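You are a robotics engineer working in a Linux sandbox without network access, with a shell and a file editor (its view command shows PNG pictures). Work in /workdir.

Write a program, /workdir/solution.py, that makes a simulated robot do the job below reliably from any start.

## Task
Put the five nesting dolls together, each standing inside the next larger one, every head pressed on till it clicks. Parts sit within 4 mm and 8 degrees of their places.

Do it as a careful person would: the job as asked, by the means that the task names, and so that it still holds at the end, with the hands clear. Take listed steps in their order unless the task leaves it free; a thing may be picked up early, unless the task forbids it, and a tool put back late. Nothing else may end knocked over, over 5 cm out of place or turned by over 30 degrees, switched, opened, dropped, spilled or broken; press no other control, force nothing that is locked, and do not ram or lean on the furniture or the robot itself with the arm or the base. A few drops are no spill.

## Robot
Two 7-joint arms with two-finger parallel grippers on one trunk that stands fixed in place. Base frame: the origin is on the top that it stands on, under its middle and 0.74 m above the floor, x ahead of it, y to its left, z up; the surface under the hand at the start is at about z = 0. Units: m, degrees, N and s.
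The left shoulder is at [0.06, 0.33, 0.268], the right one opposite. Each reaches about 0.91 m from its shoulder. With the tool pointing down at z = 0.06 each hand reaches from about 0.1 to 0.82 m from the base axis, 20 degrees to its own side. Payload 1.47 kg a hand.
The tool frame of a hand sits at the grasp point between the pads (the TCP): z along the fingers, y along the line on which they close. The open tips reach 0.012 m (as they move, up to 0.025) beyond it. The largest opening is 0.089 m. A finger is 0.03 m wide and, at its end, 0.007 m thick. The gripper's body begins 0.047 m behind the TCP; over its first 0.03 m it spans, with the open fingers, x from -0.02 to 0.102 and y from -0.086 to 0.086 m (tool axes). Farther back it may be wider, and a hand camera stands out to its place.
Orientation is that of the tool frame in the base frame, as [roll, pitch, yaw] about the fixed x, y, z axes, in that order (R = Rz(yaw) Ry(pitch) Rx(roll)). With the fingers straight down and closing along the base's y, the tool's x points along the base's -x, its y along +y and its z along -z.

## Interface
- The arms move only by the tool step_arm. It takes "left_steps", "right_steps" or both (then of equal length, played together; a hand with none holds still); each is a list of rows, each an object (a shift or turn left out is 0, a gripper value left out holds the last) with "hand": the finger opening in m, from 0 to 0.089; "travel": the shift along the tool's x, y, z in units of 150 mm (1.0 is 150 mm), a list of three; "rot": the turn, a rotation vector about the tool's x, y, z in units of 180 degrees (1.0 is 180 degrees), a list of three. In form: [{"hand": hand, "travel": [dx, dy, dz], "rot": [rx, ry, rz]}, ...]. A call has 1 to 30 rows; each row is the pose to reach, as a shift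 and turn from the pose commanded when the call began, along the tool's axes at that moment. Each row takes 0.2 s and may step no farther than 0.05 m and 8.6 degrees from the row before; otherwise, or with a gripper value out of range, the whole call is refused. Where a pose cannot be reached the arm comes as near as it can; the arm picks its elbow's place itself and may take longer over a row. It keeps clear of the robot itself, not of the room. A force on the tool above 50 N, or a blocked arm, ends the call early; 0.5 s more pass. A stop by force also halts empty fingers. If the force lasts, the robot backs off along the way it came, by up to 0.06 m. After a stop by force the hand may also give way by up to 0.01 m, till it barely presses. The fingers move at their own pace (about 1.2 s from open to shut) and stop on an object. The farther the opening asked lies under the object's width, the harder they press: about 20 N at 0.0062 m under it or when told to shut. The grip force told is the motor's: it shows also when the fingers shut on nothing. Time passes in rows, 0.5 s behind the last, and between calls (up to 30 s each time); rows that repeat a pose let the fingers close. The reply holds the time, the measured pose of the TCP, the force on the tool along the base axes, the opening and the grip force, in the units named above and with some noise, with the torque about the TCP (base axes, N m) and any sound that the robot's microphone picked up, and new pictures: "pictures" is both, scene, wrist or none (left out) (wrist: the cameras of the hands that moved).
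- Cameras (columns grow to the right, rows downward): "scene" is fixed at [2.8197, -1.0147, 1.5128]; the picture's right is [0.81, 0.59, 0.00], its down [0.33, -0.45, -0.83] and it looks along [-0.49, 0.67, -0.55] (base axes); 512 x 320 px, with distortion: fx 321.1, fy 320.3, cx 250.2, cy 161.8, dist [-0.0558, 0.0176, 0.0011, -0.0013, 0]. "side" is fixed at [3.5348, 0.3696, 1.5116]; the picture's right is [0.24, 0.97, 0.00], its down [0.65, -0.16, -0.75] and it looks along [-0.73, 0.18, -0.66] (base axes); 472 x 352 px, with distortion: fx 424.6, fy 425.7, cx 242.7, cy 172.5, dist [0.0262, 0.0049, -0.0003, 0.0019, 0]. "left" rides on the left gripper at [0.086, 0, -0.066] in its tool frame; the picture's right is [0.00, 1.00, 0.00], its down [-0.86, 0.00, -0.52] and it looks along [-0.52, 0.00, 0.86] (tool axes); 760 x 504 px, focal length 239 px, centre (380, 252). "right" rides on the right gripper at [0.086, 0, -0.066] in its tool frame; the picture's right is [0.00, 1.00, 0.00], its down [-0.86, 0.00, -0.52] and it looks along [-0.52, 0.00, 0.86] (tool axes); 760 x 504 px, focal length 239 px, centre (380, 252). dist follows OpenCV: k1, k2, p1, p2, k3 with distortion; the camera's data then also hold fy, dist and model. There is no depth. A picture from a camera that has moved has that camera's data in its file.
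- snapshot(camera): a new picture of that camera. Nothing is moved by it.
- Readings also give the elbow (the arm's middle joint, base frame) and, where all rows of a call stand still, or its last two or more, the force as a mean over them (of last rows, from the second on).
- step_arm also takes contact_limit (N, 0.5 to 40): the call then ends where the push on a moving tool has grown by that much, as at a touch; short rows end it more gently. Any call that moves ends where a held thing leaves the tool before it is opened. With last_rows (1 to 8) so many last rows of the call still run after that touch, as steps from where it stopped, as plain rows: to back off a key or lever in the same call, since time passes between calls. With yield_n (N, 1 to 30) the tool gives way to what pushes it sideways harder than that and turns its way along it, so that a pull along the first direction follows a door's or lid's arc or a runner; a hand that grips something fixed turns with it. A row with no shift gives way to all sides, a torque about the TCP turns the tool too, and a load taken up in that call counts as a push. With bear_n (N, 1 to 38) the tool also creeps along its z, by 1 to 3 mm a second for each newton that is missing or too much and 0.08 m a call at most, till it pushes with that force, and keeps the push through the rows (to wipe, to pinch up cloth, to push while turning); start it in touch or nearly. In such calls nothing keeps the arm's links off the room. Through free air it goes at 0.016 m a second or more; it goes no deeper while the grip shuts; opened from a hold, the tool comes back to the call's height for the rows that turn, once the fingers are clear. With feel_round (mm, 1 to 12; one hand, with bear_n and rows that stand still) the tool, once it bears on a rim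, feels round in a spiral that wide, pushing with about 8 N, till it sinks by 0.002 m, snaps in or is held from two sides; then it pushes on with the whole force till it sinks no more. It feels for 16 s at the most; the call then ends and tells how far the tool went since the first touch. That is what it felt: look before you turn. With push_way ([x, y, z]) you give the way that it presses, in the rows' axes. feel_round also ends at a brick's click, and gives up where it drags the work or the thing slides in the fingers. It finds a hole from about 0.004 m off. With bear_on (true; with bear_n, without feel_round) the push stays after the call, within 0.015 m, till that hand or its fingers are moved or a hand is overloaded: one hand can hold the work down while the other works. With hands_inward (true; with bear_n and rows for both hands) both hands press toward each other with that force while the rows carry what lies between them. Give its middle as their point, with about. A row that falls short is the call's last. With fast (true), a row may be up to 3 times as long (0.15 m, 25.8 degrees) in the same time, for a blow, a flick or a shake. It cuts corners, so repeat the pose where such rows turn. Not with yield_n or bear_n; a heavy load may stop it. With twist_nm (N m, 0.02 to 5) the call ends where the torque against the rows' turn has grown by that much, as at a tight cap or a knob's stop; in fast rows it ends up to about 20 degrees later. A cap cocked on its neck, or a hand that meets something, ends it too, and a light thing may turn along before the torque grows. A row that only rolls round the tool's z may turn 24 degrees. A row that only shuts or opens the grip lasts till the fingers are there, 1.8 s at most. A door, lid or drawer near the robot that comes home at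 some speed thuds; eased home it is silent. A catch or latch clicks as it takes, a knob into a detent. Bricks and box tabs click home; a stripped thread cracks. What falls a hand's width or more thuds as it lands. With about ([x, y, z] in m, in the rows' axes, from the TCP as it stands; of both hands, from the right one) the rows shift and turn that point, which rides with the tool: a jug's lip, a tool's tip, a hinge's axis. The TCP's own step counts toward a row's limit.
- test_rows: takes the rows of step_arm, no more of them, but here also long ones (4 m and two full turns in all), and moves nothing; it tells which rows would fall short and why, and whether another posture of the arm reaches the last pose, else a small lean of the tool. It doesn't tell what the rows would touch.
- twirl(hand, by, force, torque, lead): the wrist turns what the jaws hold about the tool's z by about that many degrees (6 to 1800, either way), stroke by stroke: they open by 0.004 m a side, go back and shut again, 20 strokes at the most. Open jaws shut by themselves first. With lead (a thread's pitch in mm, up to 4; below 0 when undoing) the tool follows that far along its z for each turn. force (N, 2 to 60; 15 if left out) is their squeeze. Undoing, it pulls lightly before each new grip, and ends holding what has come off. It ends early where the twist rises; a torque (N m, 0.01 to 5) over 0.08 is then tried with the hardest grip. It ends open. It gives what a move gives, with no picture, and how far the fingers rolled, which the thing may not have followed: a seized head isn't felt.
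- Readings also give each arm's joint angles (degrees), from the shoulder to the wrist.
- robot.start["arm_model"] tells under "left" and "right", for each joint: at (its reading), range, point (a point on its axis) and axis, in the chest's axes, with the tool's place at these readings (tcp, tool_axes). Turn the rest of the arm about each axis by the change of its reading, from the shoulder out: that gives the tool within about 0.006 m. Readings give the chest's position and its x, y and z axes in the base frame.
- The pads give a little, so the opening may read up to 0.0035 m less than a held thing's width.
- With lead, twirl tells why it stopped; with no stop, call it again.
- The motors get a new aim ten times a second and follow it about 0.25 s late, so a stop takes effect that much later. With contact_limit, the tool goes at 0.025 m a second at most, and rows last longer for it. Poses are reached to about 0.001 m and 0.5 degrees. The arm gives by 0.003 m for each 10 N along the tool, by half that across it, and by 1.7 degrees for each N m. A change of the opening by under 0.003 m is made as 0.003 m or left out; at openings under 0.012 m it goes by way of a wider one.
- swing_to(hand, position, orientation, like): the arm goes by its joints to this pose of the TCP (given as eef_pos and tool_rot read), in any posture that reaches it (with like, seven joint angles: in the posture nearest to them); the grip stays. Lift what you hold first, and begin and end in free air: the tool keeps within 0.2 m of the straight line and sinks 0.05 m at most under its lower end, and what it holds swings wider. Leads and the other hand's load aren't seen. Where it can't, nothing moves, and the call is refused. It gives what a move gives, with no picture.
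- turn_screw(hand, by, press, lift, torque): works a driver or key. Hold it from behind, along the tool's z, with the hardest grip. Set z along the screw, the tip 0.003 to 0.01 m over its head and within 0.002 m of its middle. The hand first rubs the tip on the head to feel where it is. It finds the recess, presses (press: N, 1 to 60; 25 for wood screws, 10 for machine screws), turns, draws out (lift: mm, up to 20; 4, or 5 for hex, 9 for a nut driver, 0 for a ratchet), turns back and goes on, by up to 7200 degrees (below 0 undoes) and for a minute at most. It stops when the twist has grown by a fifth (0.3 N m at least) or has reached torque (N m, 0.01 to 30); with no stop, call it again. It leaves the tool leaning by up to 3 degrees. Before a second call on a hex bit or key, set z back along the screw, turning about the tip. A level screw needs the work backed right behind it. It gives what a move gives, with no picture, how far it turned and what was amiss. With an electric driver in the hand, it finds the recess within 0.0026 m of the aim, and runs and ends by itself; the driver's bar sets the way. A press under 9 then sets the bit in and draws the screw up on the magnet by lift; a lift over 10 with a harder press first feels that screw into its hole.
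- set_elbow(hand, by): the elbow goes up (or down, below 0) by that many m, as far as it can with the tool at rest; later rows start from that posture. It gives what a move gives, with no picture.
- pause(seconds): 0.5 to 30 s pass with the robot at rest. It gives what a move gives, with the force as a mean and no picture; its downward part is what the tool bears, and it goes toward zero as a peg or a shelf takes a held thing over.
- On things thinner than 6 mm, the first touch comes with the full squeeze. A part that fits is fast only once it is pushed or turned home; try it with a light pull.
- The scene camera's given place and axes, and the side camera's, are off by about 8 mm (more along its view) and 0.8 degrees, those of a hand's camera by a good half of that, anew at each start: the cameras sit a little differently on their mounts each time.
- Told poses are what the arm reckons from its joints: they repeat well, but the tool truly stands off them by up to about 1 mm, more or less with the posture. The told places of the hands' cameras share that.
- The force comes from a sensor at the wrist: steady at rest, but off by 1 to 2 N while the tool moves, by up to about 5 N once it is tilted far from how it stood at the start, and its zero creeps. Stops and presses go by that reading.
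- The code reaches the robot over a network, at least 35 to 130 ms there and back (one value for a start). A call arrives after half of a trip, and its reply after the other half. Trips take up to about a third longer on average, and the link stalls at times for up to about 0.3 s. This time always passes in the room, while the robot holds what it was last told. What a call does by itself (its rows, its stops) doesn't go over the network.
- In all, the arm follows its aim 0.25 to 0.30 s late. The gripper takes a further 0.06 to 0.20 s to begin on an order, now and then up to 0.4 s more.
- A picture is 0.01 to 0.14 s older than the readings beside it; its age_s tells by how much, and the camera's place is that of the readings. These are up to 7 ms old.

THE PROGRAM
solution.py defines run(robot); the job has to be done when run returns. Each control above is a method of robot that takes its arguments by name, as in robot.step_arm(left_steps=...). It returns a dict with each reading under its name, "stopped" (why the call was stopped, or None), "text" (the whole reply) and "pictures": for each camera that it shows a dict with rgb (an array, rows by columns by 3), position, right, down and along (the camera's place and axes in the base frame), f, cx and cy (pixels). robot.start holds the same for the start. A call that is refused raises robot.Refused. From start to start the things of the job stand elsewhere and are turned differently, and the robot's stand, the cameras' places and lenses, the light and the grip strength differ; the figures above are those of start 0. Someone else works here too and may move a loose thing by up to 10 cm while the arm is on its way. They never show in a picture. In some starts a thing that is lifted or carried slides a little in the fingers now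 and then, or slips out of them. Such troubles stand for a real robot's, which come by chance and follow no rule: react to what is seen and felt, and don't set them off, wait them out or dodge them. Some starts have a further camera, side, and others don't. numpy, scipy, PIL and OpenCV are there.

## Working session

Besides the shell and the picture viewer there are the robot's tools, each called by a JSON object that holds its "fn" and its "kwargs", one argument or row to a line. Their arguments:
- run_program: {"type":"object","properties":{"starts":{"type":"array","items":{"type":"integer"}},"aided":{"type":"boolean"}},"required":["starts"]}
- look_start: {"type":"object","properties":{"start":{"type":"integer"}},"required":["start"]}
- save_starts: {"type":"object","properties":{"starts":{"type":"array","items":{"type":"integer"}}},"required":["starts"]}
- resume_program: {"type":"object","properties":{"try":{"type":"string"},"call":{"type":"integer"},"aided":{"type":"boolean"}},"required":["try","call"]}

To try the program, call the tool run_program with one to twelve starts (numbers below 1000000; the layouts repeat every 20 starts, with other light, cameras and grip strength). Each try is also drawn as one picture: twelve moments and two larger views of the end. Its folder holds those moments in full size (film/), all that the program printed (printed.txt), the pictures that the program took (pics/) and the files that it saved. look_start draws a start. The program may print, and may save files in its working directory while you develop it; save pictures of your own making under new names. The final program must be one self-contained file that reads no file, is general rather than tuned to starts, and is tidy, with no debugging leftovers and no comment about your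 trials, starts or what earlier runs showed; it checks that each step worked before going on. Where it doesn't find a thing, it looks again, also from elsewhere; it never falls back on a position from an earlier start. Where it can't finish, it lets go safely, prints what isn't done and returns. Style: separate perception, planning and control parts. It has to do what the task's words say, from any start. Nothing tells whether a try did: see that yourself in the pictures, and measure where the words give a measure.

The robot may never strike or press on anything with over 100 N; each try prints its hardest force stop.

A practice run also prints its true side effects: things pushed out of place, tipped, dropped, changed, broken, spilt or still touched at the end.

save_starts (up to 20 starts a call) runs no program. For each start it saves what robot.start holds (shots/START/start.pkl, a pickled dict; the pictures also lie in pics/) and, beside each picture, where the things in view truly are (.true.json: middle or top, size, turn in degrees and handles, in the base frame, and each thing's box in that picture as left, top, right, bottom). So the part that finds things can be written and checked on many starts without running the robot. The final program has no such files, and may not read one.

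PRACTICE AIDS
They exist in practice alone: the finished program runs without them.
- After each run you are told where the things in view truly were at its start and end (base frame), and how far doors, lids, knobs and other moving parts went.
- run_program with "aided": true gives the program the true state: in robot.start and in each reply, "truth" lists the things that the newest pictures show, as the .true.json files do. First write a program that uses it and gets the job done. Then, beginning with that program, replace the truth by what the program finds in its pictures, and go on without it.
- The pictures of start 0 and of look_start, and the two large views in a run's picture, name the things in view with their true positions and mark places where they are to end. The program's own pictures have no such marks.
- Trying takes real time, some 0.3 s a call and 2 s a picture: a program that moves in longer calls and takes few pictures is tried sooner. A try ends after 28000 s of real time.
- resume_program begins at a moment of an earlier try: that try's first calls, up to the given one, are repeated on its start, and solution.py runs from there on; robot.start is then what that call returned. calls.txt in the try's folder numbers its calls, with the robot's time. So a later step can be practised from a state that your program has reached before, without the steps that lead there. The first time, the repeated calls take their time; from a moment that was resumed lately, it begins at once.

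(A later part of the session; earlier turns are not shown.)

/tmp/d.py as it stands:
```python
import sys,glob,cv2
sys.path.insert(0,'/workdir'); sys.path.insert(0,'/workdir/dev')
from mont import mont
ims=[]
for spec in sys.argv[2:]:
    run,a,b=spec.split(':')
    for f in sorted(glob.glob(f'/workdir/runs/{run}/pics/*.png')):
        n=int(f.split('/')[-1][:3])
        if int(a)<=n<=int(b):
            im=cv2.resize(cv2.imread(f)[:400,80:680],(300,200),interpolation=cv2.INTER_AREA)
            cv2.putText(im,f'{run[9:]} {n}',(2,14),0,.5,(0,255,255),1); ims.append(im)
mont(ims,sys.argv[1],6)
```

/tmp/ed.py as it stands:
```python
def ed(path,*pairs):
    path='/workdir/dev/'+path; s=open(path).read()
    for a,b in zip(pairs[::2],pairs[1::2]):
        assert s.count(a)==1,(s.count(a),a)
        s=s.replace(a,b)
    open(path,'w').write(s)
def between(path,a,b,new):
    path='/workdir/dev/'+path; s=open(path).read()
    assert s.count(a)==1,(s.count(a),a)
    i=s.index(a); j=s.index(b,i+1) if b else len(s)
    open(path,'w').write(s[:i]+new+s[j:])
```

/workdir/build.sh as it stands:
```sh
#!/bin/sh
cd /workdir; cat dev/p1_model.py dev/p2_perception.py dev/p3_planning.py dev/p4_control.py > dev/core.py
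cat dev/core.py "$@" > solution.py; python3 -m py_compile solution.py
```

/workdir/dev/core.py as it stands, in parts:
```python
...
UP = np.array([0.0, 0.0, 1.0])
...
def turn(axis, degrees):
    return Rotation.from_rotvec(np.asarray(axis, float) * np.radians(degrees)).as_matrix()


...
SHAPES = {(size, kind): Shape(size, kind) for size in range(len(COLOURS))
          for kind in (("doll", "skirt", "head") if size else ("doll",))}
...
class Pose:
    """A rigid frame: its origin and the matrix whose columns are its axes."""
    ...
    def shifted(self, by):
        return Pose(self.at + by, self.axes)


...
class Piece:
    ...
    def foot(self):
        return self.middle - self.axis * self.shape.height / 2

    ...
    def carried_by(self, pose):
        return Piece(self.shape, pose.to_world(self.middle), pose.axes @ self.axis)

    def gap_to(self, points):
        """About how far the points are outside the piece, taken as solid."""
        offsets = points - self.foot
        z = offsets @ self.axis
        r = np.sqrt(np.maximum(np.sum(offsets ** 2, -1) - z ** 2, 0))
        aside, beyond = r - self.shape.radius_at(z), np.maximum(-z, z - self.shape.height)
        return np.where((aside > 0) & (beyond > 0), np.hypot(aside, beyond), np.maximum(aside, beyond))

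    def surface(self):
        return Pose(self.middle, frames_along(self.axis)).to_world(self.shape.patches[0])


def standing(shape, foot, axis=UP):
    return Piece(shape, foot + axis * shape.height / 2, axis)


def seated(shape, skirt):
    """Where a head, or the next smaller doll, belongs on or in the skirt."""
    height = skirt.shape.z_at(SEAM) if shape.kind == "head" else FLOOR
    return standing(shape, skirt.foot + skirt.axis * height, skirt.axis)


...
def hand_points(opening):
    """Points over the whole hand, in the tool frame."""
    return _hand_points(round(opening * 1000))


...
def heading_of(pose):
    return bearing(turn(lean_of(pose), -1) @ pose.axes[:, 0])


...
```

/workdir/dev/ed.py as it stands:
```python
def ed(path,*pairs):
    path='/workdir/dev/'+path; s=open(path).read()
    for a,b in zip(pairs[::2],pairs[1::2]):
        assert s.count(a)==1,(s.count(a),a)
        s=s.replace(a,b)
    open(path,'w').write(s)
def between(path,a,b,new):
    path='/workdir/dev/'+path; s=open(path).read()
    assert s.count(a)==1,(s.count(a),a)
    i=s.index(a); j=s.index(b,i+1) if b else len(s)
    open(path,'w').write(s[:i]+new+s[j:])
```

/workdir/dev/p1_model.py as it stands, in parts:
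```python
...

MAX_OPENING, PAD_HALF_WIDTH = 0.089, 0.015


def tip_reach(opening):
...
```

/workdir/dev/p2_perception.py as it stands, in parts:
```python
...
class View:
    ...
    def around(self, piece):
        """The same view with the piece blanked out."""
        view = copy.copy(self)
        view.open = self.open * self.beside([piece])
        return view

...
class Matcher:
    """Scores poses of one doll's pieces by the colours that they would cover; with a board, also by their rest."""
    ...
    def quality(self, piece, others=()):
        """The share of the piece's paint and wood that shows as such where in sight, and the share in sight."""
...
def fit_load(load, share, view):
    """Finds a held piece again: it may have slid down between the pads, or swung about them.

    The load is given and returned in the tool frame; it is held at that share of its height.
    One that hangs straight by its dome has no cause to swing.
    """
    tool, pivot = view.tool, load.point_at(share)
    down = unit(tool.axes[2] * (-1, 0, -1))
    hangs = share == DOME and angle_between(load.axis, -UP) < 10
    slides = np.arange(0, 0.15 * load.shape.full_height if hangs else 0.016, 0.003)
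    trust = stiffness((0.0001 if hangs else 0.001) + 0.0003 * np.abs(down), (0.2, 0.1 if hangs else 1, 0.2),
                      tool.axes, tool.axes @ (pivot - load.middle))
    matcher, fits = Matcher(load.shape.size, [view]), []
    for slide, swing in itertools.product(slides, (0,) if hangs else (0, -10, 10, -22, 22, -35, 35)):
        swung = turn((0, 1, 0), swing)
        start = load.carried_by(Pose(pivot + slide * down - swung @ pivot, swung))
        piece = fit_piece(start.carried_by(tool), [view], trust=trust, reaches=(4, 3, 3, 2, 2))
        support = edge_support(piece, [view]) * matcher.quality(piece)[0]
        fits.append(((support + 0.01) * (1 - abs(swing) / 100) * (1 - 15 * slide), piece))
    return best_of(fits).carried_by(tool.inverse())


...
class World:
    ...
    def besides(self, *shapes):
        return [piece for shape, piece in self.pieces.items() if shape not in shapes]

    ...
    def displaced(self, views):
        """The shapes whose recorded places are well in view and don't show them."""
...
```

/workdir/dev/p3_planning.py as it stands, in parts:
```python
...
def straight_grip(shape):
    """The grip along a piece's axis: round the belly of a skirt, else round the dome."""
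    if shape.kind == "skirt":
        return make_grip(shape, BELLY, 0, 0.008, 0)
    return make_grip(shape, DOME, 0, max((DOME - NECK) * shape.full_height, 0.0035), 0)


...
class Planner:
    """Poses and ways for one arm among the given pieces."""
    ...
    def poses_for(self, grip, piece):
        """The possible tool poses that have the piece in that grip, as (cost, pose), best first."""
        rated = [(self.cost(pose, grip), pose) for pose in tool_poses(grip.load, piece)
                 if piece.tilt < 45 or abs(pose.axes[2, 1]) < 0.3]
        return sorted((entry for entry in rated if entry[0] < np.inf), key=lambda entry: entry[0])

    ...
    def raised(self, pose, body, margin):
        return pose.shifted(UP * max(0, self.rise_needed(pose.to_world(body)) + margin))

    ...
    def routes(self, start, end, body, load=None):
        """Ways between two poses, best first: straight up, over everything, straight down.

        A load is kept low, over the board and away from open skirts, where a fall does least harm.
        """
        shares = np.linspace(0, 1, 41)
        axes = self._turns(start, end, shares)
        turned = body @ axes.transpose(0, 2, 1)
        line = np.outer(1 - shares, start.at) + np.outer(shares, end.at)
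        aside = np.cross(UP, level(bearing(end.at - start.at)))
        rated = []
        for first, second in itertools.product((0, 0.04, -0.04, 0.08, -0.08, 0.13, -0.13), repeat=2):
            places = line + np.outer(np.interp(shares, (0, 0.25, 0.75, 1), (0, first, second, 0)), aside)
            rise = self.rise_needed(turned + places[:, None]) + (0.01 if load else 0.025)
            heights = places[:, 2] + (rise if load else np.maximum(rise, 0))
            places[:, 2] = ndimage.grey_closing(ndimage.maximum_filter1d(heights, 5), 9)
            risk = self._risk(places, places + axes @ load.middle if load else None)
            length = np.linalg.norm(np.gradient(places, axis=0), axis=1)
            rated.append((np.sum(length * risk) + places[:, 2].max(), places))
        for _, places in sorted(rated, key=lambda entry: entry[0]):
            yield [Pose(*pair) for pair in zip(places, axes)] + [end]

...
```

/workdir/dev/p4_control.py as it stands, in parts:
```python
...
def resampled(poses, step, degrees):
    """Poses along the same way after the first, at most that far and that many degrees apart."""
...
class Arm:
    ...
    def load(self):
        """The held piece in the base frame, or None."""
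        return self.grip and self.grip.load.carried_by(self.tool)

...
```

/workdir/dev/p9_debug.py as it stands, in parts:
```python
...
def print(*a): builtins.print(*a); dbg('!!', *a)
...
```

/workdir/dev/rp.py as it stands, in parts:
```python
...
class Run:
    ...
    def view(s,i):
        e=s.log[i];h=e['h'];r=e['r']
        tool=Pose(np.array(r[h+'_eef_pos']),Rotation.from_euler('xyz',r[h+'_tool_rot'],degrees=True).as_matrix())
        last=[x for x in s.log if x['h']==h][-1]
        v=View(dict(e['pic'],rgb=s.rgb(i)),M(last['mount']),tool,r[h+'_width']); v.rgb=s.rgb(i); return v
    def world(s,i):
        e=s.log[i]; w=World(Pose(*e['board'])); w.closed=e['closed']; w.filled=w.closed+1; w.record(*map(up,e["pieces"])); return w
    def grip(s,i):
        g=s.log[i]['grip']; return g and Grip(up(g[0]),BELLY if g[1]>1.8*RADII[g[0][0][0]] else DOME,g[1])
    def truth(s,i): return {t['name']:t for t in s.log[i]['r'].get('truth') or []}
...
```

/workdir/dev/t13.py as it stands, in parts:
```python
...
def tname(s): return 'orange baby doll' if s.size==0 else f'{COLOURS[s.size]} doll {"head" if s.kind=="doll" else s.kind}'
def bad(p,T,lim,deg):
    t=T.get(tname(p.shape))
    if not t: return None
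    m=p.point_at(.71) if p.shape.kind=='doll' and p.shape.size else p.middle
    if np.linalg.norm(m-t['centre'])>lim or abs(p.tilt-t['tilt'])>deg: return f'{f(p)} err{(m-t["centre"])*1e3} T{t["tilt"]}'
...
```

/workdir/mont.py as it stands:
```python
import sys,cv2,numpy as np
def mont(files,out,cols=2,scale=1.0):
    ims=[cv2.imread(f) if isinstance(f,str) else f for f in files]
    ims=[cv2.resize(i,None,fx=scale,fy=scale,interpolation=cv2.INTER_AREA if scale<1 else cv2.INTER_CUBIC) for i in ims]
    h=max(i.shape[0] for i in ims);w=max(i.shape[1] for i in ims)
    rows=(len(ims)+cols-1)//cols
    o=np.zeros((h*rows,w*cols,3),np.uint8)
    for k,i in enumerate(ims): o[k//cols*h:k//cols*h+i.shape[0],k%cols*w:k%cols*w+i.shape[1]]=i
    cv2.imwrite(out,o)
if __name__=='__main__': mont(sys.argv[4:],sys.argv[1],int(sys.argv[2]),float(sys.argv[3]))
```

View /workdir/v/a.png

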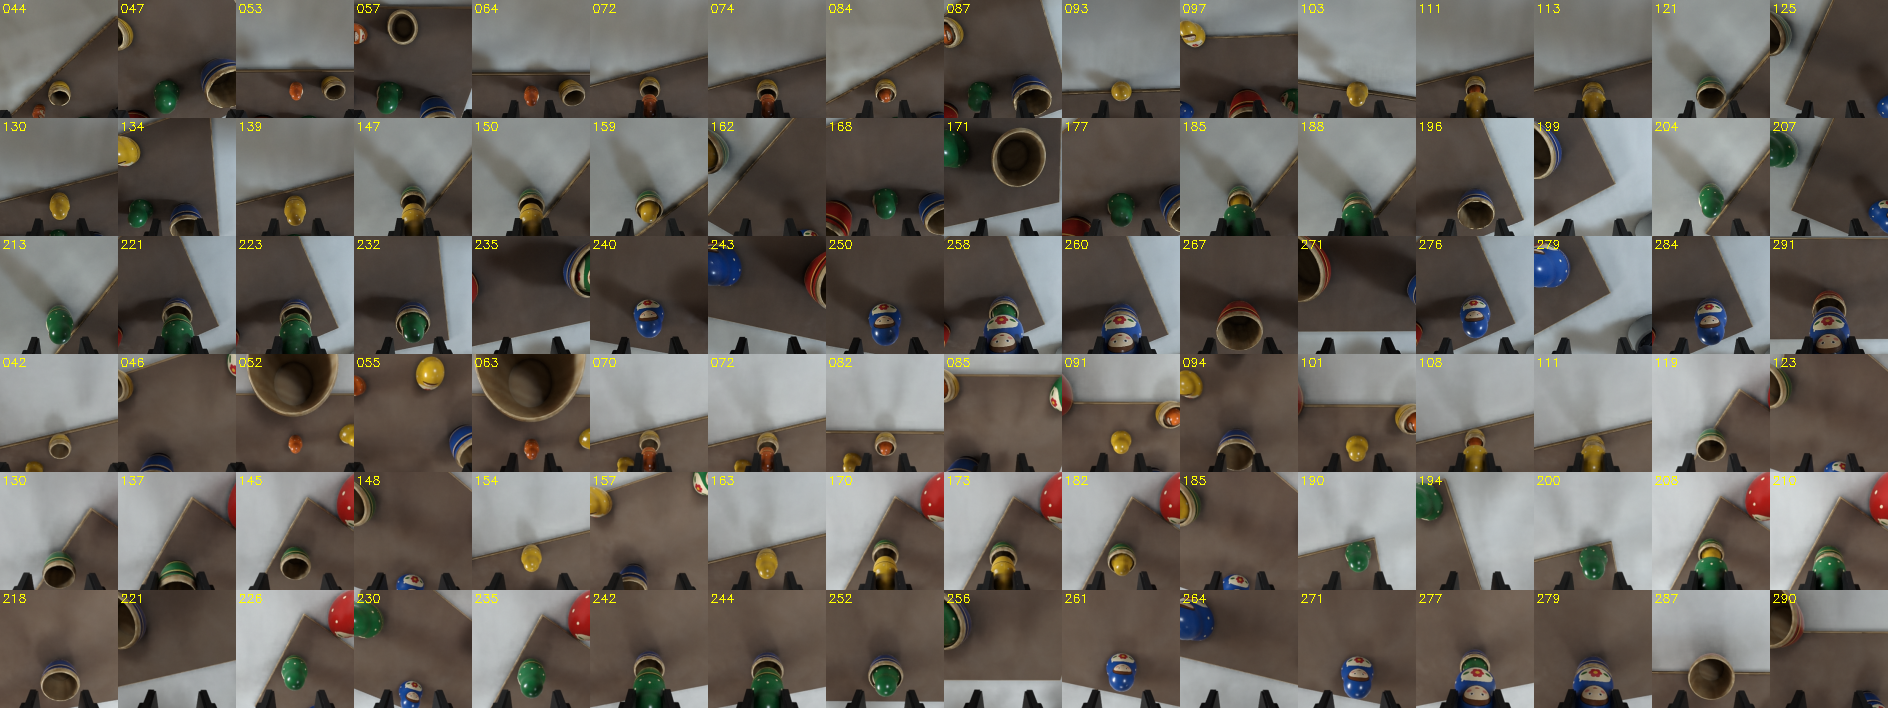

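View /workdir/v/b.png

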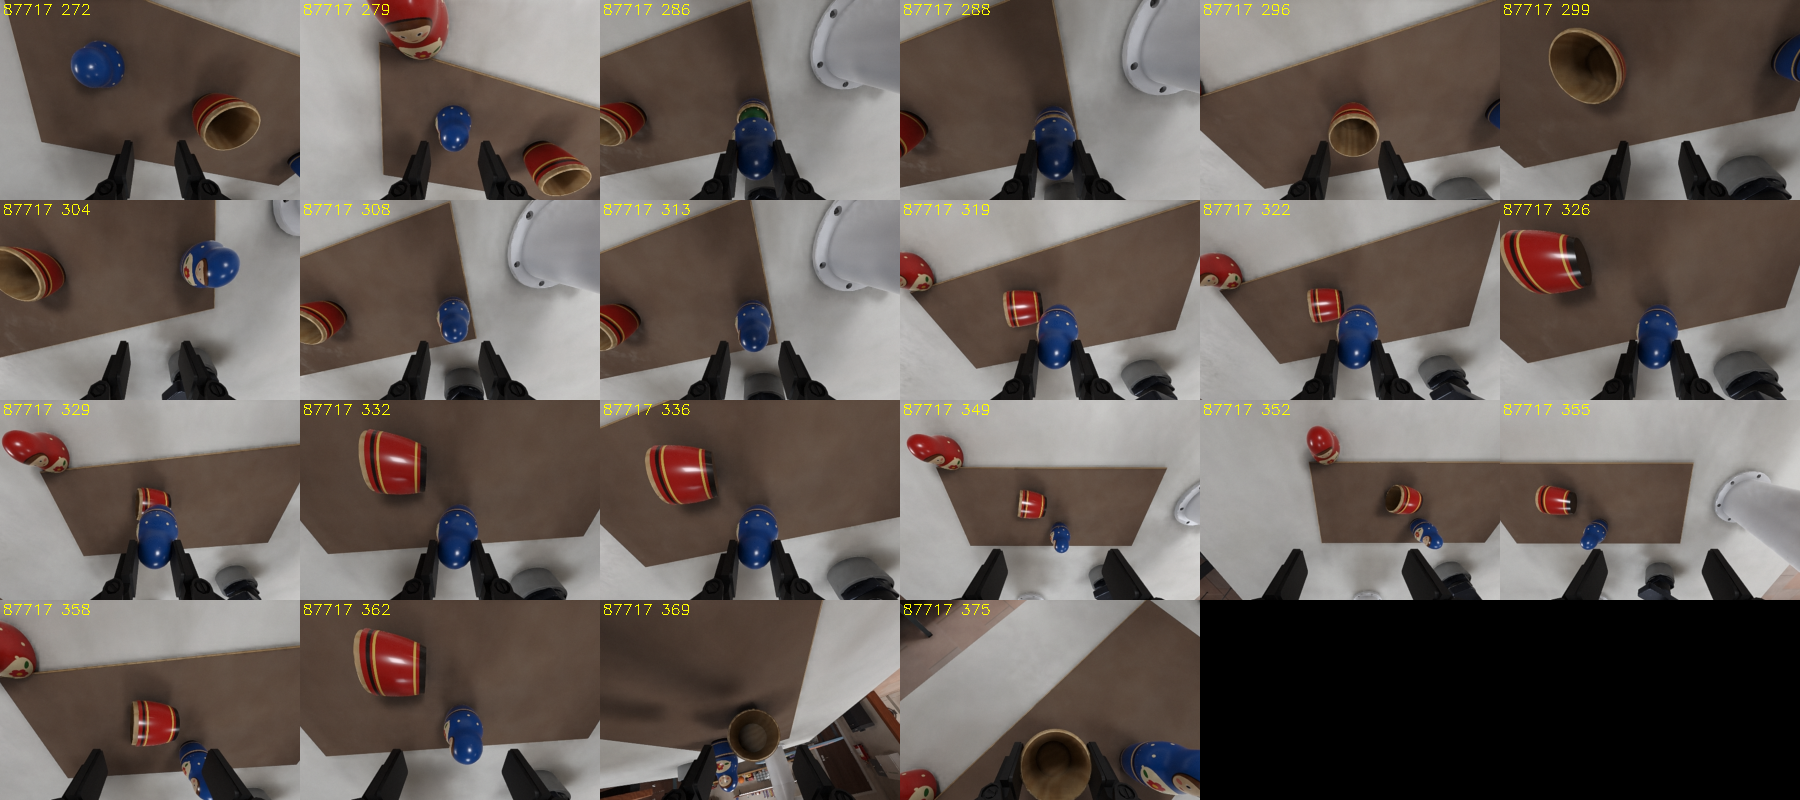

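```bash
cd /workdir && sed -n '312,320p' runs/019_start87717/calls.txt; for n in 313 319; do cat runs/019_start87717/pics/${n}_left.json; echo; done; cat > /tmp/r.py <<'EOF'
from rp import *
board=Pose(np.array([.308,-.039,.007]),turn(UP,45)); sh=[np.array([.06,.33,.268]),np.array([.06,-.33,.268])]
sk=standing(SHAPES[4,'skirt'],np.array([.322,-.054,.007])); hd=standing(SHAPES[4,'head'],np.array([.555,.014,.003])); doll=standing(SHAPES[3,'doll'],np.array([.136,-.174,.007]))
g=straight_grip(doll.shape); P=Planner(sh[0],sh,board,[sk,hd])
a=P.poses_for(g,doll)[0][1]; goal=seated(doll.shape,sk); b=Planner(sh[0],sh,board,[hd]).poses_for(g,goal)[0][1].shifted(UP*(sk.highest-goal.foot[2]+.012))
body=np.vstack([hand_points(g.width),g.load.surface()])
for route in itertools.islice(P.routes(a,b,body,g.load),0,12,4):
    poses=[a]
    for leg in (route[:1],route[1:-1],route[-1:]): poses+=resampled([poses[-1],*leg],.02,7.5)+leg[-1:]
    print(heading_of(a),heading_of(b))
    for p in poses: l=g.load.carried_by(p); print('  ',l.foot*1e3,'gap %.0f'%(sk.gap_to(l.surface()).min()*1e3))
    break
EOF
./py /tmp/r.py
```

```text
312 430.1 s step_arm
313 430.9 s step_arm
314 431.1 s test_rows
315 434.2 s step_arm
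316 435.0 s step_arm
317 439.0 s test_rows
318 441.8 s step_arm
319 442.5 s step_arm
320 442.7 s test_rows
{"position": [0.1779, -0.2505, 0.197], "right": [-0.8654, -0.5012, -0.0034], "down": [-0.4305, 0.7399, 0.5169], "along": [-0.2566, 0.4487, -0.8561], "f": 239.1, "cx": 380.0, "cy": 252.0, "age_s": 0.042}
{"position": [0.3645, -0.1292, 0.2298], "right": [-0.8645, -0.5025, -0.0013], "down": [-0.4305, 0.7392, 0.5181], "along": [-0.2594, 0.4484, -0.8553], "f": 239.1, "cx": 380.0, "cy": 252.0, "age_s": 0.026}
-60.00000000000002 -60.00000000000002
   [ 136. -174.    7.] gap 167
   [ 136. -174.   17.] gap 167
   [ 136. -174.   17.] gap 167
   [ 151.9 -163.7   17. ] gap 148
   [ 167.9 -153.4   17. ] gap 129
   [ 183.8 -143.1   17. ] gap 110
   [ 199.8 -132.8   17. ] gap 91
   [ 215.7 -122.6   17. ] gap 72
   [ 231.7 -112.3   17. ] gap 53
   [ 247.6 -102.    17. ] gap 34
   [253.9 -97.9  30.3] gap 27
   [256.3 -96.4  49.1] gap 27
   [260.9 -93.4  67.2] gap 27
   [274.2 -84.9  74.8] gap 16
   [290.1 -74.6  74.8] gap 11
   [306.1 -64.3  74.8] gap 11
   [322.  -54.   74.8] gap 11
   [322.  -54.   74.8] gap 11
   [322.  -54.   75.8] gap 12
   [322.  -54.   75.8] gap 12
```

```bash
cd /workdir && head -9 runs/019_start87717/calls.txt; sed -n '296,318p' runs/019_start87717/calls.txt | tr '\n' ';'; ls runs/019_start87717/film
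```

```text
1 4.1 s swing_to
2 6.8 s swing_to
3 10.3 s swing_to
4 10.4 s test_rows
5 12.8 s step_arm
6 13.6 s step_arm
7 13.7 s test_rows
8 16.3 s step_arm
9 17.1 s step_arm
296 409.5 s test_rows;297 411.5 s step_arm;298 412.3 s step_arm;299 413.6 s step_arm;300 415.3 s step_arm;301 416.9 s step_arm;302 418.1 s step_arm;303 419.4 s step_arm;304 421.2 s step_arm;305 421.3 s test_rows;306 423.5 s step_arm;307 424.4 s swing_to;308 424.5 s test_rows;309 426.9 s step_arm;310 427.6 s step_arm;311 427.8 s test_rows;312 430.1 s step_arm;313 430.9 s step_arm;314 431.1 s test_rows;315 434.2 s step_arm;316 435.0 s step_arm;317 439.0 s test_rows;318 441.8 s step_arm;00_0s.png
01_27s.png
02_54s.png
03_85s.png
04_110s.png
05_140s.png
06_189s.png
07_240s.png
08_305s.png
09_378s.png
10_469s.png
11_568s.png
```

```bash
cd /workdir && sed -n '317,336p' runs/019_start87717/calls.txt | tr '\n' ';'; echo; ls runs/019_start87717/pics | grep png | sed 's/_left.png//' | tr '\n' ' '; tail -8 runs/019_start87717/calls.txt | tr '\n' ';'; echo;  sed -n '280,296p' runs/019_start87717/calls.txt | tr '\n' ';'
```

```text
317 439.0 s test_rows;318 441.8 s step_arm;319 442.5 s step_arm;320 442.7 s test_rows;321 445.1 s step_arm;322 445.8 s step_arm;323 447.5 s test_rows;324 447.6 s test_rows;325 448.6 s step_arm;326 450.2 s step_arm;327 450.3 s test_rows;328 454.3 s step_arm;329 455.1 s step_arm;330 458.1 s step_arm;331 459.9 s step_arm;332 460.0 s test_rows;333 460.1 s test_rows;334 465.1 s step_arm;335 465.9 s step_arm;336 467.5 s step_arm;
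000 000_right.png 000_scene.png 000_side.png 008 011 015 019 023 027 031 034 038 042 046 052 055 063 070 072 082 085 091 094 103 110 118 121 127 130 135 142 145 153 156 161 165 170 178 180 189 192 198 201 207 215 217 225 228 234 237 242 250 252 261 264 269 272 279 286 288 296 299 304 308 313 319 322 326 329 332 336 349 352 355 358 362 369 375 383 386 391 394 400 407 409 417 420 426 429 435 441 443 451 454 406 559.9 s step_arm;407 560.7 s step_arm;408 560.9 s test_rows;409 563.0 s step_arm;410 563.8 s step_arm;411 564.5 s test_rows;412 566.6 s step_arm;413 567.5 s swing_to;
280 387.7 s test_rows;281 392.1 s step_arm;282 392.9 s step_arm;283 393.2 s test_rows;284 394.9 s step_arm;285 395.7 s step_arm;286 395.9 s test_rows;287 399.1 s step_arm;288 399.8 s step_arm;289 400.7 s test_rows;290 404.0 s step_arm;291 404.8 s step_arm;292 405.0 s test_rows;293 407.9 s step_arm;294 408.7 s step_arm;295 409.4 s test_rows;296 409.5 s test_rows;
```

```bash
cd /workdir && cat > /tmp/d2.py <<'EOF'
import sys,cv2
sys.path.insert(0,'/workdir'); sys.path.insert(0,'/workdir/dev')
from mont import mont
ims=[]
for n in (319,322,336,407,409):
    im=cv2.resize(cv2.imread(f'/workdir/runs/019_start87717/pics/{n}_left.png')[170:370,320:450],None,fx=2.8,fy=2.8,interpolation=cv2.INTER_CUBIC)
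    for y in range(0,560,56): cv2.line(im,(0,y),(40,y),(0,255,255),1)
    cv2.putText(im,str(n),(50,20),0,.7,(0,255,255),2); ims.append(im)
mont(ims,'/workdir/v/a.png',5)
EOF
./py /tmp/d2.py
```

```text
(no output)
```

View /workdir/v/a.png

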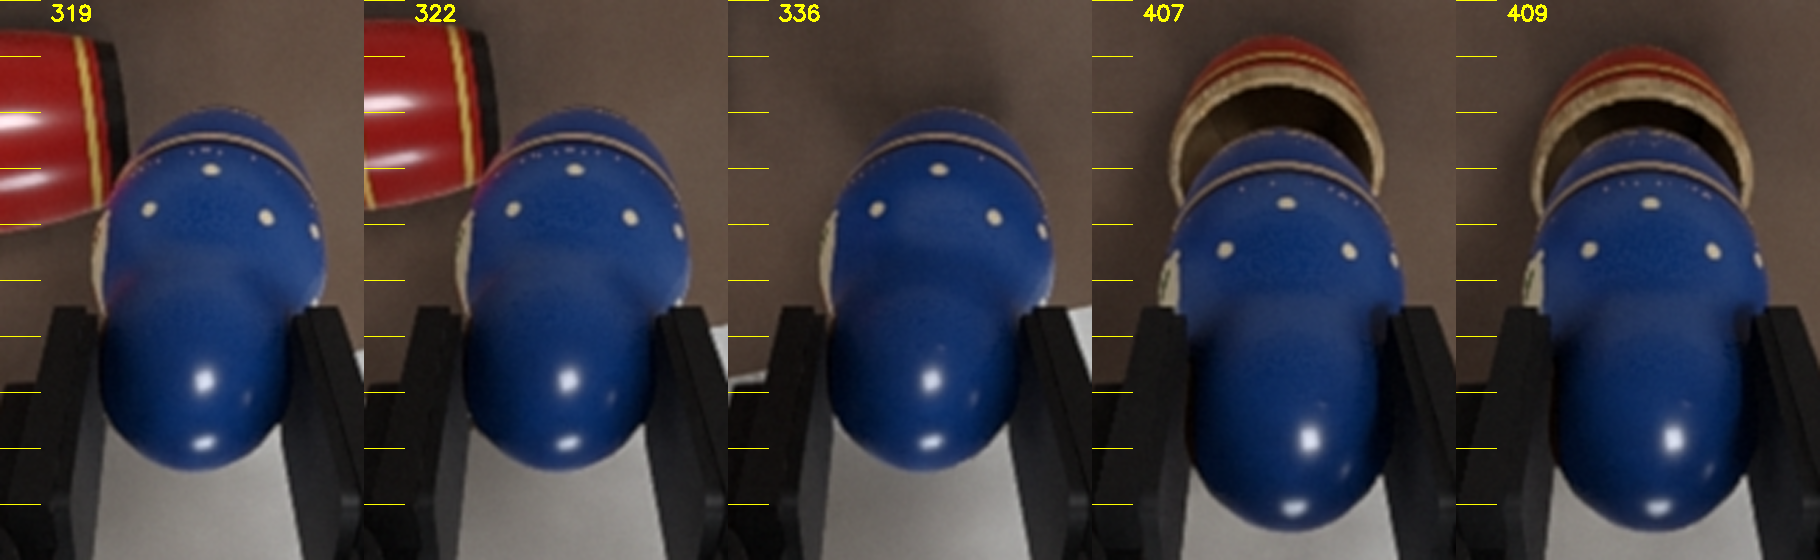

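```bash
cd /workdir && cat > /tmp/e.py <<'EOF'
from ed import *
ed('p1_model.py','''MAX_OPENING, PAD_HALF_WIDTH = 0.089, 0.015
''','''MAX_OPENING, PAD_HALF_WIDTH = 0.089, 0.015
MAX_SLIDE = 0.15  # the share of a doll's height by which its dome can slide down between the pads
''')
ed('p2_perception.py','np.arange(0, 0.15 * load.shape.full_height if','np.arange(0, MAX_SLIDE * load.shape.full_height if')
ed('p3_planning.py','''        A load is kept low, over the board and away from open skirts, where a fall does least harm.
        """
''','''        A load is kept over the board and away from open skirts, where a fall does least harm,
        and just high enough to clear everything should it slide in the fingers.
        """
        margin = 0.008 + MAX_SLIDE * load.shape.full_height if load else 0.025
''','+ (0.01 if load else 0.025)','+ margin')
EOF
./py /tmp/e.py && ./build.sh && ./py /tmp/d.py v/b.png 018_start3303:40:72 018_start6606:72:112 019_start32212:335:368
```

```text
(no output)
```

View /workdir/v/b.png

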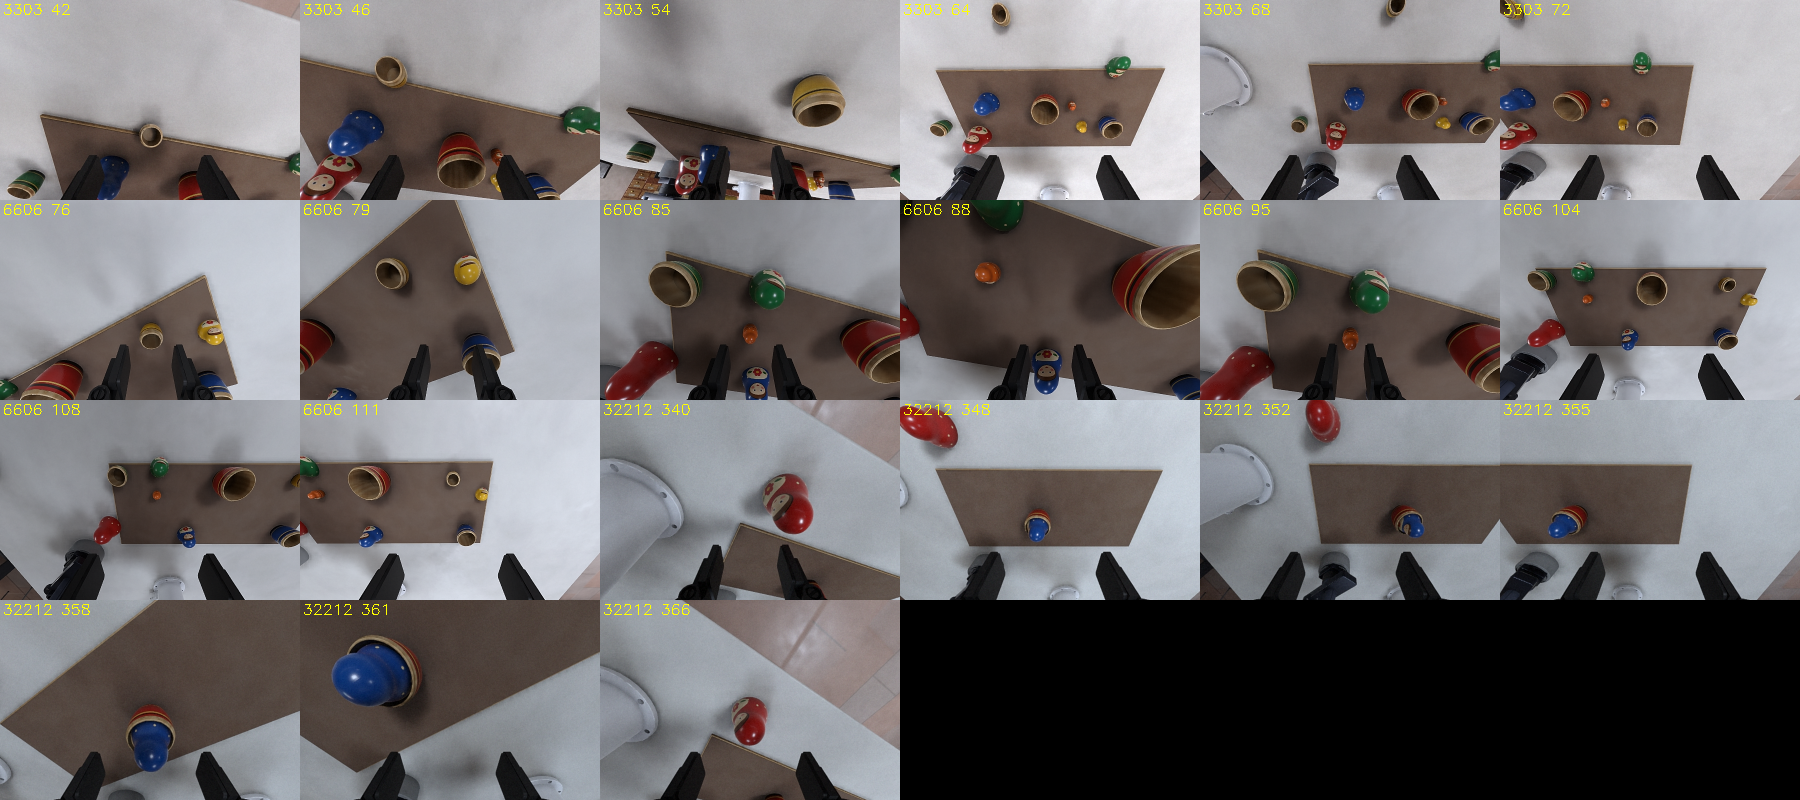

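```bash
cd /workdir && ./build.sh dev/p9_debug.py
```

```text
(no output)
```

{"fn": "run_program", "kwargs": {
  "starts": [6606,87717],
  "aided": true
}}

```text
start 6606: the program ran to its end; ended at 605 s after 438 calls; force stops 0; side effects: none; picture: runs/020_start6606/film.png
truly, at the start (base frame, m): red doll skirt middle [0.412, -0.1, 0.036], turned 7.0 degrees; blue doll skirt middle [0.456, -0.336, 0.029], turned 135.0 degrees; green doll skirt middle [0.259, 0.071, 0.024], turned 171.0 degrees; yellow doll skirt middle [0.601, -0.204, 0.014], turned -40.0 degrees; orange baby doll middle [0.286, -0.016, 0.022], turned -39.0 degrees; yellow doll head middle [0.552, -0.287, 0.021], turned 119.0 degrees; green doll head middle [0.329, 0.021, 0.027], turned 121.0 degrees; blue doll head middle [0.244, -0.11, 0.034], turned 145.0 degrees; red doll head middle [0.13, 0.011, 0.039], turned -127.0 degrees; brown work board middle [0.357, -0.152, 0.004], turned 135.0 degrees
truly, at the end (base frame, m): red doll skirt middle [0.413, -0.1, 0.036], turned 7.0 degrees; blue doll skirt middle [0.413, -0.1, 0.033], turned 165.0 degrees; green doll skirt middle [0.413, -0.101, 0.032], turned 141.0 degrees; yellow doll skirt middle [0.413, -0.101, 0.032], turned -45.0 degrees; orange baby doll middle [0.413, -0.102, 0.038], turned -67.0 degrees; yellow doll head middle [0.413, -0.101, 0.053], turned 149.0 degrees; green doll head middle [0.413, -0.101, 0.064], turned 91.0 degrees; blue doll head middle [0.413, -0.1, 0.078], turned 15.0 degrees; red doll head middle [0.413, -0.1, 0.095], turned -112.0 degrees; brown work board middle [0.357, -0.152, 0.004], turned 135.0 degrees
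Looking again: the orange doll slipped out of the fingers.
Looking again: the blue head slipped out of the fingers.
All five dolls are nested and every head has clicked on.

start 87717: the program ran to its end; ended at 556 s after 401 calls; force stops 0; side effects: none; picture: runs/020_start87717/film.png
truly, at the start (base frame, m): red doll skirt middle [0.322, -0.054, 0.036], turned 175.0 degrees; blue doll skirt middle [0.136, -0.174, 0.029], turned 148.0 degrees; green doll skirt middle [0.471, 0.21, 0.017], turned 99.0 degrees; yellow doll skirt middle [0.255, -0.131, 0.02], turned -140.0 degrees; orange baby doll middle [0.364, -0.119, 0.022], turned 10.0 degrees; yellow doll head middle [0.172, -0.275, 0.017], turned -87.0 degrees; green doll head middle [0.274, -0.196, 0.027], turned -168.0 degrees; blue doll head middle [0.442, 0.039, 0.034], turned 171.0 degrees; red doll head middle [0.555, 0.014, 0.039], turned -112.0 degrees; brown work board middle [0.308, -0.039, 0.004], turned 45.0 degrees
truly, at the end (base frame, m): red doll skirt middle [0.322, -0.055, 0.036], turned 176.0 degrees; blue doll skirt middle [0.322, -0.056, 0.033], turned 147.0 degrees; green doll skirt middle [0.323, -0.055, 0.032], turned 54.0 degrees; yellow doll skirt middle [0.323, -0.055, 0.032], turned -140.0 degrees; orange baby doll middle [0.323, -0.055, 0.038], turned 15.0 degrees; yellow doll head middle [0.323, -0.055, 0.053], turned -153.0 degrees; green doll head middle [0.323, -0.055, 0.064], turned -86.0 degrees; blue doll head middle [0.322, -0.055, 0.078], turned 140.0 degrees; red doll head middle [0.322, -0.055, 0.095], turned -141.0 degrees; brown work board middle [0.308, -0.039, 0.004], turned 45.0 degrees
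Looking again: the green head slipped out of the fingers.
All five dolls are nested and every head has clicked on.
```

```bash
cd /workdir && export OMP_NUM_THREADS=1 OPENBLAS_NUM_THREADS=1; ./lg 020_start87717 | grep -e check_load -e '!!' -e relocate | cut -c1-130; ./lg 020_start6606 | grep -A6 -e 'slipped' | grep -v -e use | cut -c1-130; cat > dev/t14.py <<'EOF'
"""How near pieces that are truly in place come to being taken as displaced."""
from t13 import *
def one(name):
    cv2.setNumThreads(1); R=Run(name); out=[]
    for i in range(10,len(R.log)):
        w=R.world(i); v=R.view(i); g=R.grip(i); T=R.truth(i)
        if g: v=v.around(g.load.carried_by(v.tool))
        for s,p in w.pieces.items():
            if tname(s) in T and not bad(p,T,0.005,20):
                m=Matcher.__new__(Matcher); m.size,m.views,m.cup,m.board=s.size,[v],None,None; m.evidence=[np.zeros((2,2,5),np.float32)]
                q,sh=m.quality(p,w.besides(s))
                if sh>0.3: out.append((round(float(q),2),round(float(sh),2),name,R.ns[i],s.name))
    return out
if __name__=='__main__':
    names=[os.path.basename(d) for p in sys.argv[1:] for d in sorted(glob.glob(f'/workdir/runs/{p}*'))]
    with mp.Pool(2) as P: res=sum(P.map(one,names,1),[])
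    print(len(res)); [print(r) for r in sorted(res)[:14]]; print([r for r in sorted(res) if r[2]=='020_start6606' and r[3]<100][:4])
EOF
time ./py dev/t14.py 020 012
```

```text
#56 check_load -> grip(p0 foot[0.2 0. 45.2]) orange doll[255.5 -131.2 59.1] t0.2 (err[0.5 0.8 0.1] T1)
#58 check_load -> grip(p0 foot[0.2 -0. 45.3]) orange doll[256. -130.4 51.3] t0.2 (err[0. 0.6 -0.7] T1)
#77 relocate yellow head
#90 check_load -> grip(p15 foot[-4.1 -0.1 36.5]) yellow head[182.1 -86.2 31.7] t0.3 (err[1.1 -0.2 0.7] T1)
#119 check_load -> grip(p0 foot[-0.1 -0. 37.6]) yellow head[255.8 -131. 66.6] t0.1 (err[0.8 0. 0.6] T0)
#121 check_load -> grip(p0 foot[-0.1 -0. 37.7]) yellow head[255.5 -131. 49.5] t0.1 (err[0.5 0. 0.5] T0)
#151 check_load -> grip(p0 foot[-0.4 -0. 58.5]) yellow doll[472. 210.1 68.8] t0.1 (err[0. 0.1 -0.1] T0)
#153 check_load -> grip(p0 foot[-0.3 -0.1 58.6]) yellow doll[470.5 209.9 61.6] t0.2 (err[0.5 -0.1 -0.3] T0)
!! Looking again: the green head slipped out of the fingers.
#211 relocate green head
#224 check_load -> grip(p40 foot[9.4 -0. 40.1]) green head[346.2 104.3 38.3] t0.3 (err[0.2 0.3 0.3] T2)
#256 check_load -> grip(p0 foot[0.3 -0.1 43. ]) green head[471.4 210.4 84.1] t0.2 (err[0.4 0.4 0.1] T0)
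#258 check_load -> grip(p0 foot[0.3 -0.1 43. ]) green head[470.7 210. 57.9] t0.3 (err[-0.3 0. -0.1] T0)
#288 check_load -> grip(p0 foot[-0.3 0. 72.4]) green doll[137.3 -173.6 98.2] t0.0 (err[0.3 0.4 0.7] T0)
#290 check_load -> grip(p0 foot[-0.2 0. 72.8]) green doll[135.7 -173.5 89.7] t0.0 (err[0.7 0.5 0.2] T0)
#322 check_load -> grip(p0 foot[0.4 -0. 49.4]) blue head[137.2 -174.5 119.9] t0.4 (err[1.2 -0.5 -0.1] T1)
#324 check_load -> grip(p0 foot[0.4 -0. 49. ]) blue head[135.6 -173.7 82.5] t0.1 (err[0.6 -0.7 0.5] T0)
#353 check_load -> grip(p0 foot[-0.8 0. 88. ]) blue doll[322.6 -53.9 122.3] t0.3 (err[-0.4 1. -0. ] T0)
#355 check_load -> grip(p0 foot[-0.7 0. 88.1]) blue doll[322.5 -53.9 114.8] t0.3 (err[0.5 1. 0.4] T0)
#386 check_load -> grip(p0 foot[-0.3 0.1 56.1]) red head[321.5 -54.1 152.9] t0.2 (err[0.5 0.9 0.9] T1)
#388 check_load -> grip(p0 foot[-0.2 0.2 56.2]) red head[322.6 -54.2 103.6] t0.5 (err[0.6 0.8 0.6] T1)
!! All five dolls are nested and every head has clicked on.
!! Looking again: the orange doll slipped out of the fingers.
#82 recover
#87 survey
#96 find_all -> missing []#0 board <[357.6 -151.5 7. ] h135 l0>
#96 inspect yellow skirt
#102 find_one -> yellow skirt[525.5 -212.5 19.4] t0.0 (err[-0.5 0.5 -0.6] T0)
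--
!! Looking again: the blue head slipped out of the fingers.
#284 recover
#289 survey
#298 find_all -> missing []#0 board <[357.4 -151.8 7. ] h135 l0>
 green doll[454.6 -334.8 46.3] t5.1 (err[-0.5 1.3 0.7] T0)
#298 inspect blue skirt
3723
(0.21, 0.39, '012_start50', 278, 'red head')
(0.22, 0.39, '012_start50', 219, 'red head')
(0.24, 0.35, '012_start50', 221, 'red head')
(0.27, 0.39, '012_start51', 123, 'green head')
(0.28, 0.42, '012_start50', 253, 'red head')
(0.28, 0.42, '012_start50', 270, 'red head')
(0.3, 0.55, '020_start6606', 71, 'blue head')
(0.32, 0.33, '012_start48', 163, 'green head')
(0.32, 0.33, '012_start56', 105, 'blue head')
(0.32, 0.4, '012_start56', 73, 'blue head')
(0.32, 0.74, '012_start45', 183, 'red head')
(0.33, 0.36, '012_start48', 161, 'green head')
(0.35, 0.32, '012_start44', 138, 'red head')
(0.35, 0.84, '012_start46', 172, 'blue head')
[(0.3, 0.55, '020_start6606', 71, 'blue head'), (0.44, 0.88, '020_start6606', 77, 'blue head'), (0.45, 0.97, '020_start6606', 47, 'yellow head'), (0.47, 1.0, '020_start6606', 68, 'blue head')]
real	0m35.336s
user	1m5.543s
sys	0m0.646s
```

```bash
cd /workdir && ls && cat build.sh && wc -l dev/p*.py && grep -n "POOR_MATCH" dev/p*.py
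```

```text
__pycache__
build.sh
dev
lg
mont.py
pics
py
runs
shots
solution.py
start0
tr.py
v
#!/bin/sh
cd /workdir; cat dev/p1_model.py dev/p2_perception.py dev/p3_planning.py dev/p4_control.py > dev/core.py
cat dev/core.py "$@" > solution.py; python3 -m py_compile solution.py
    20 dev/p10_inject.py
    20 dev/p11_inject.py
   340 dev/p1_model.py
   675 dev/p2_perception.py
   357 dev/p3_planning.py
   638 dev/p4_control.py
    69 dev/p9_debug.py
  2119 total
dev/p2_perception.py:10:GOOD_MATCH, POOR_MATCH = 0.36, 0.18
dev/p2_perception.py:657:            if share > 0.4 and quality < POOR_MATCH and shape not in covered:
dev/p4_control.py:430:        if (Matcher(piece.shape.size, [view]).quality(found, others)[0] < POOR_MATCH
```

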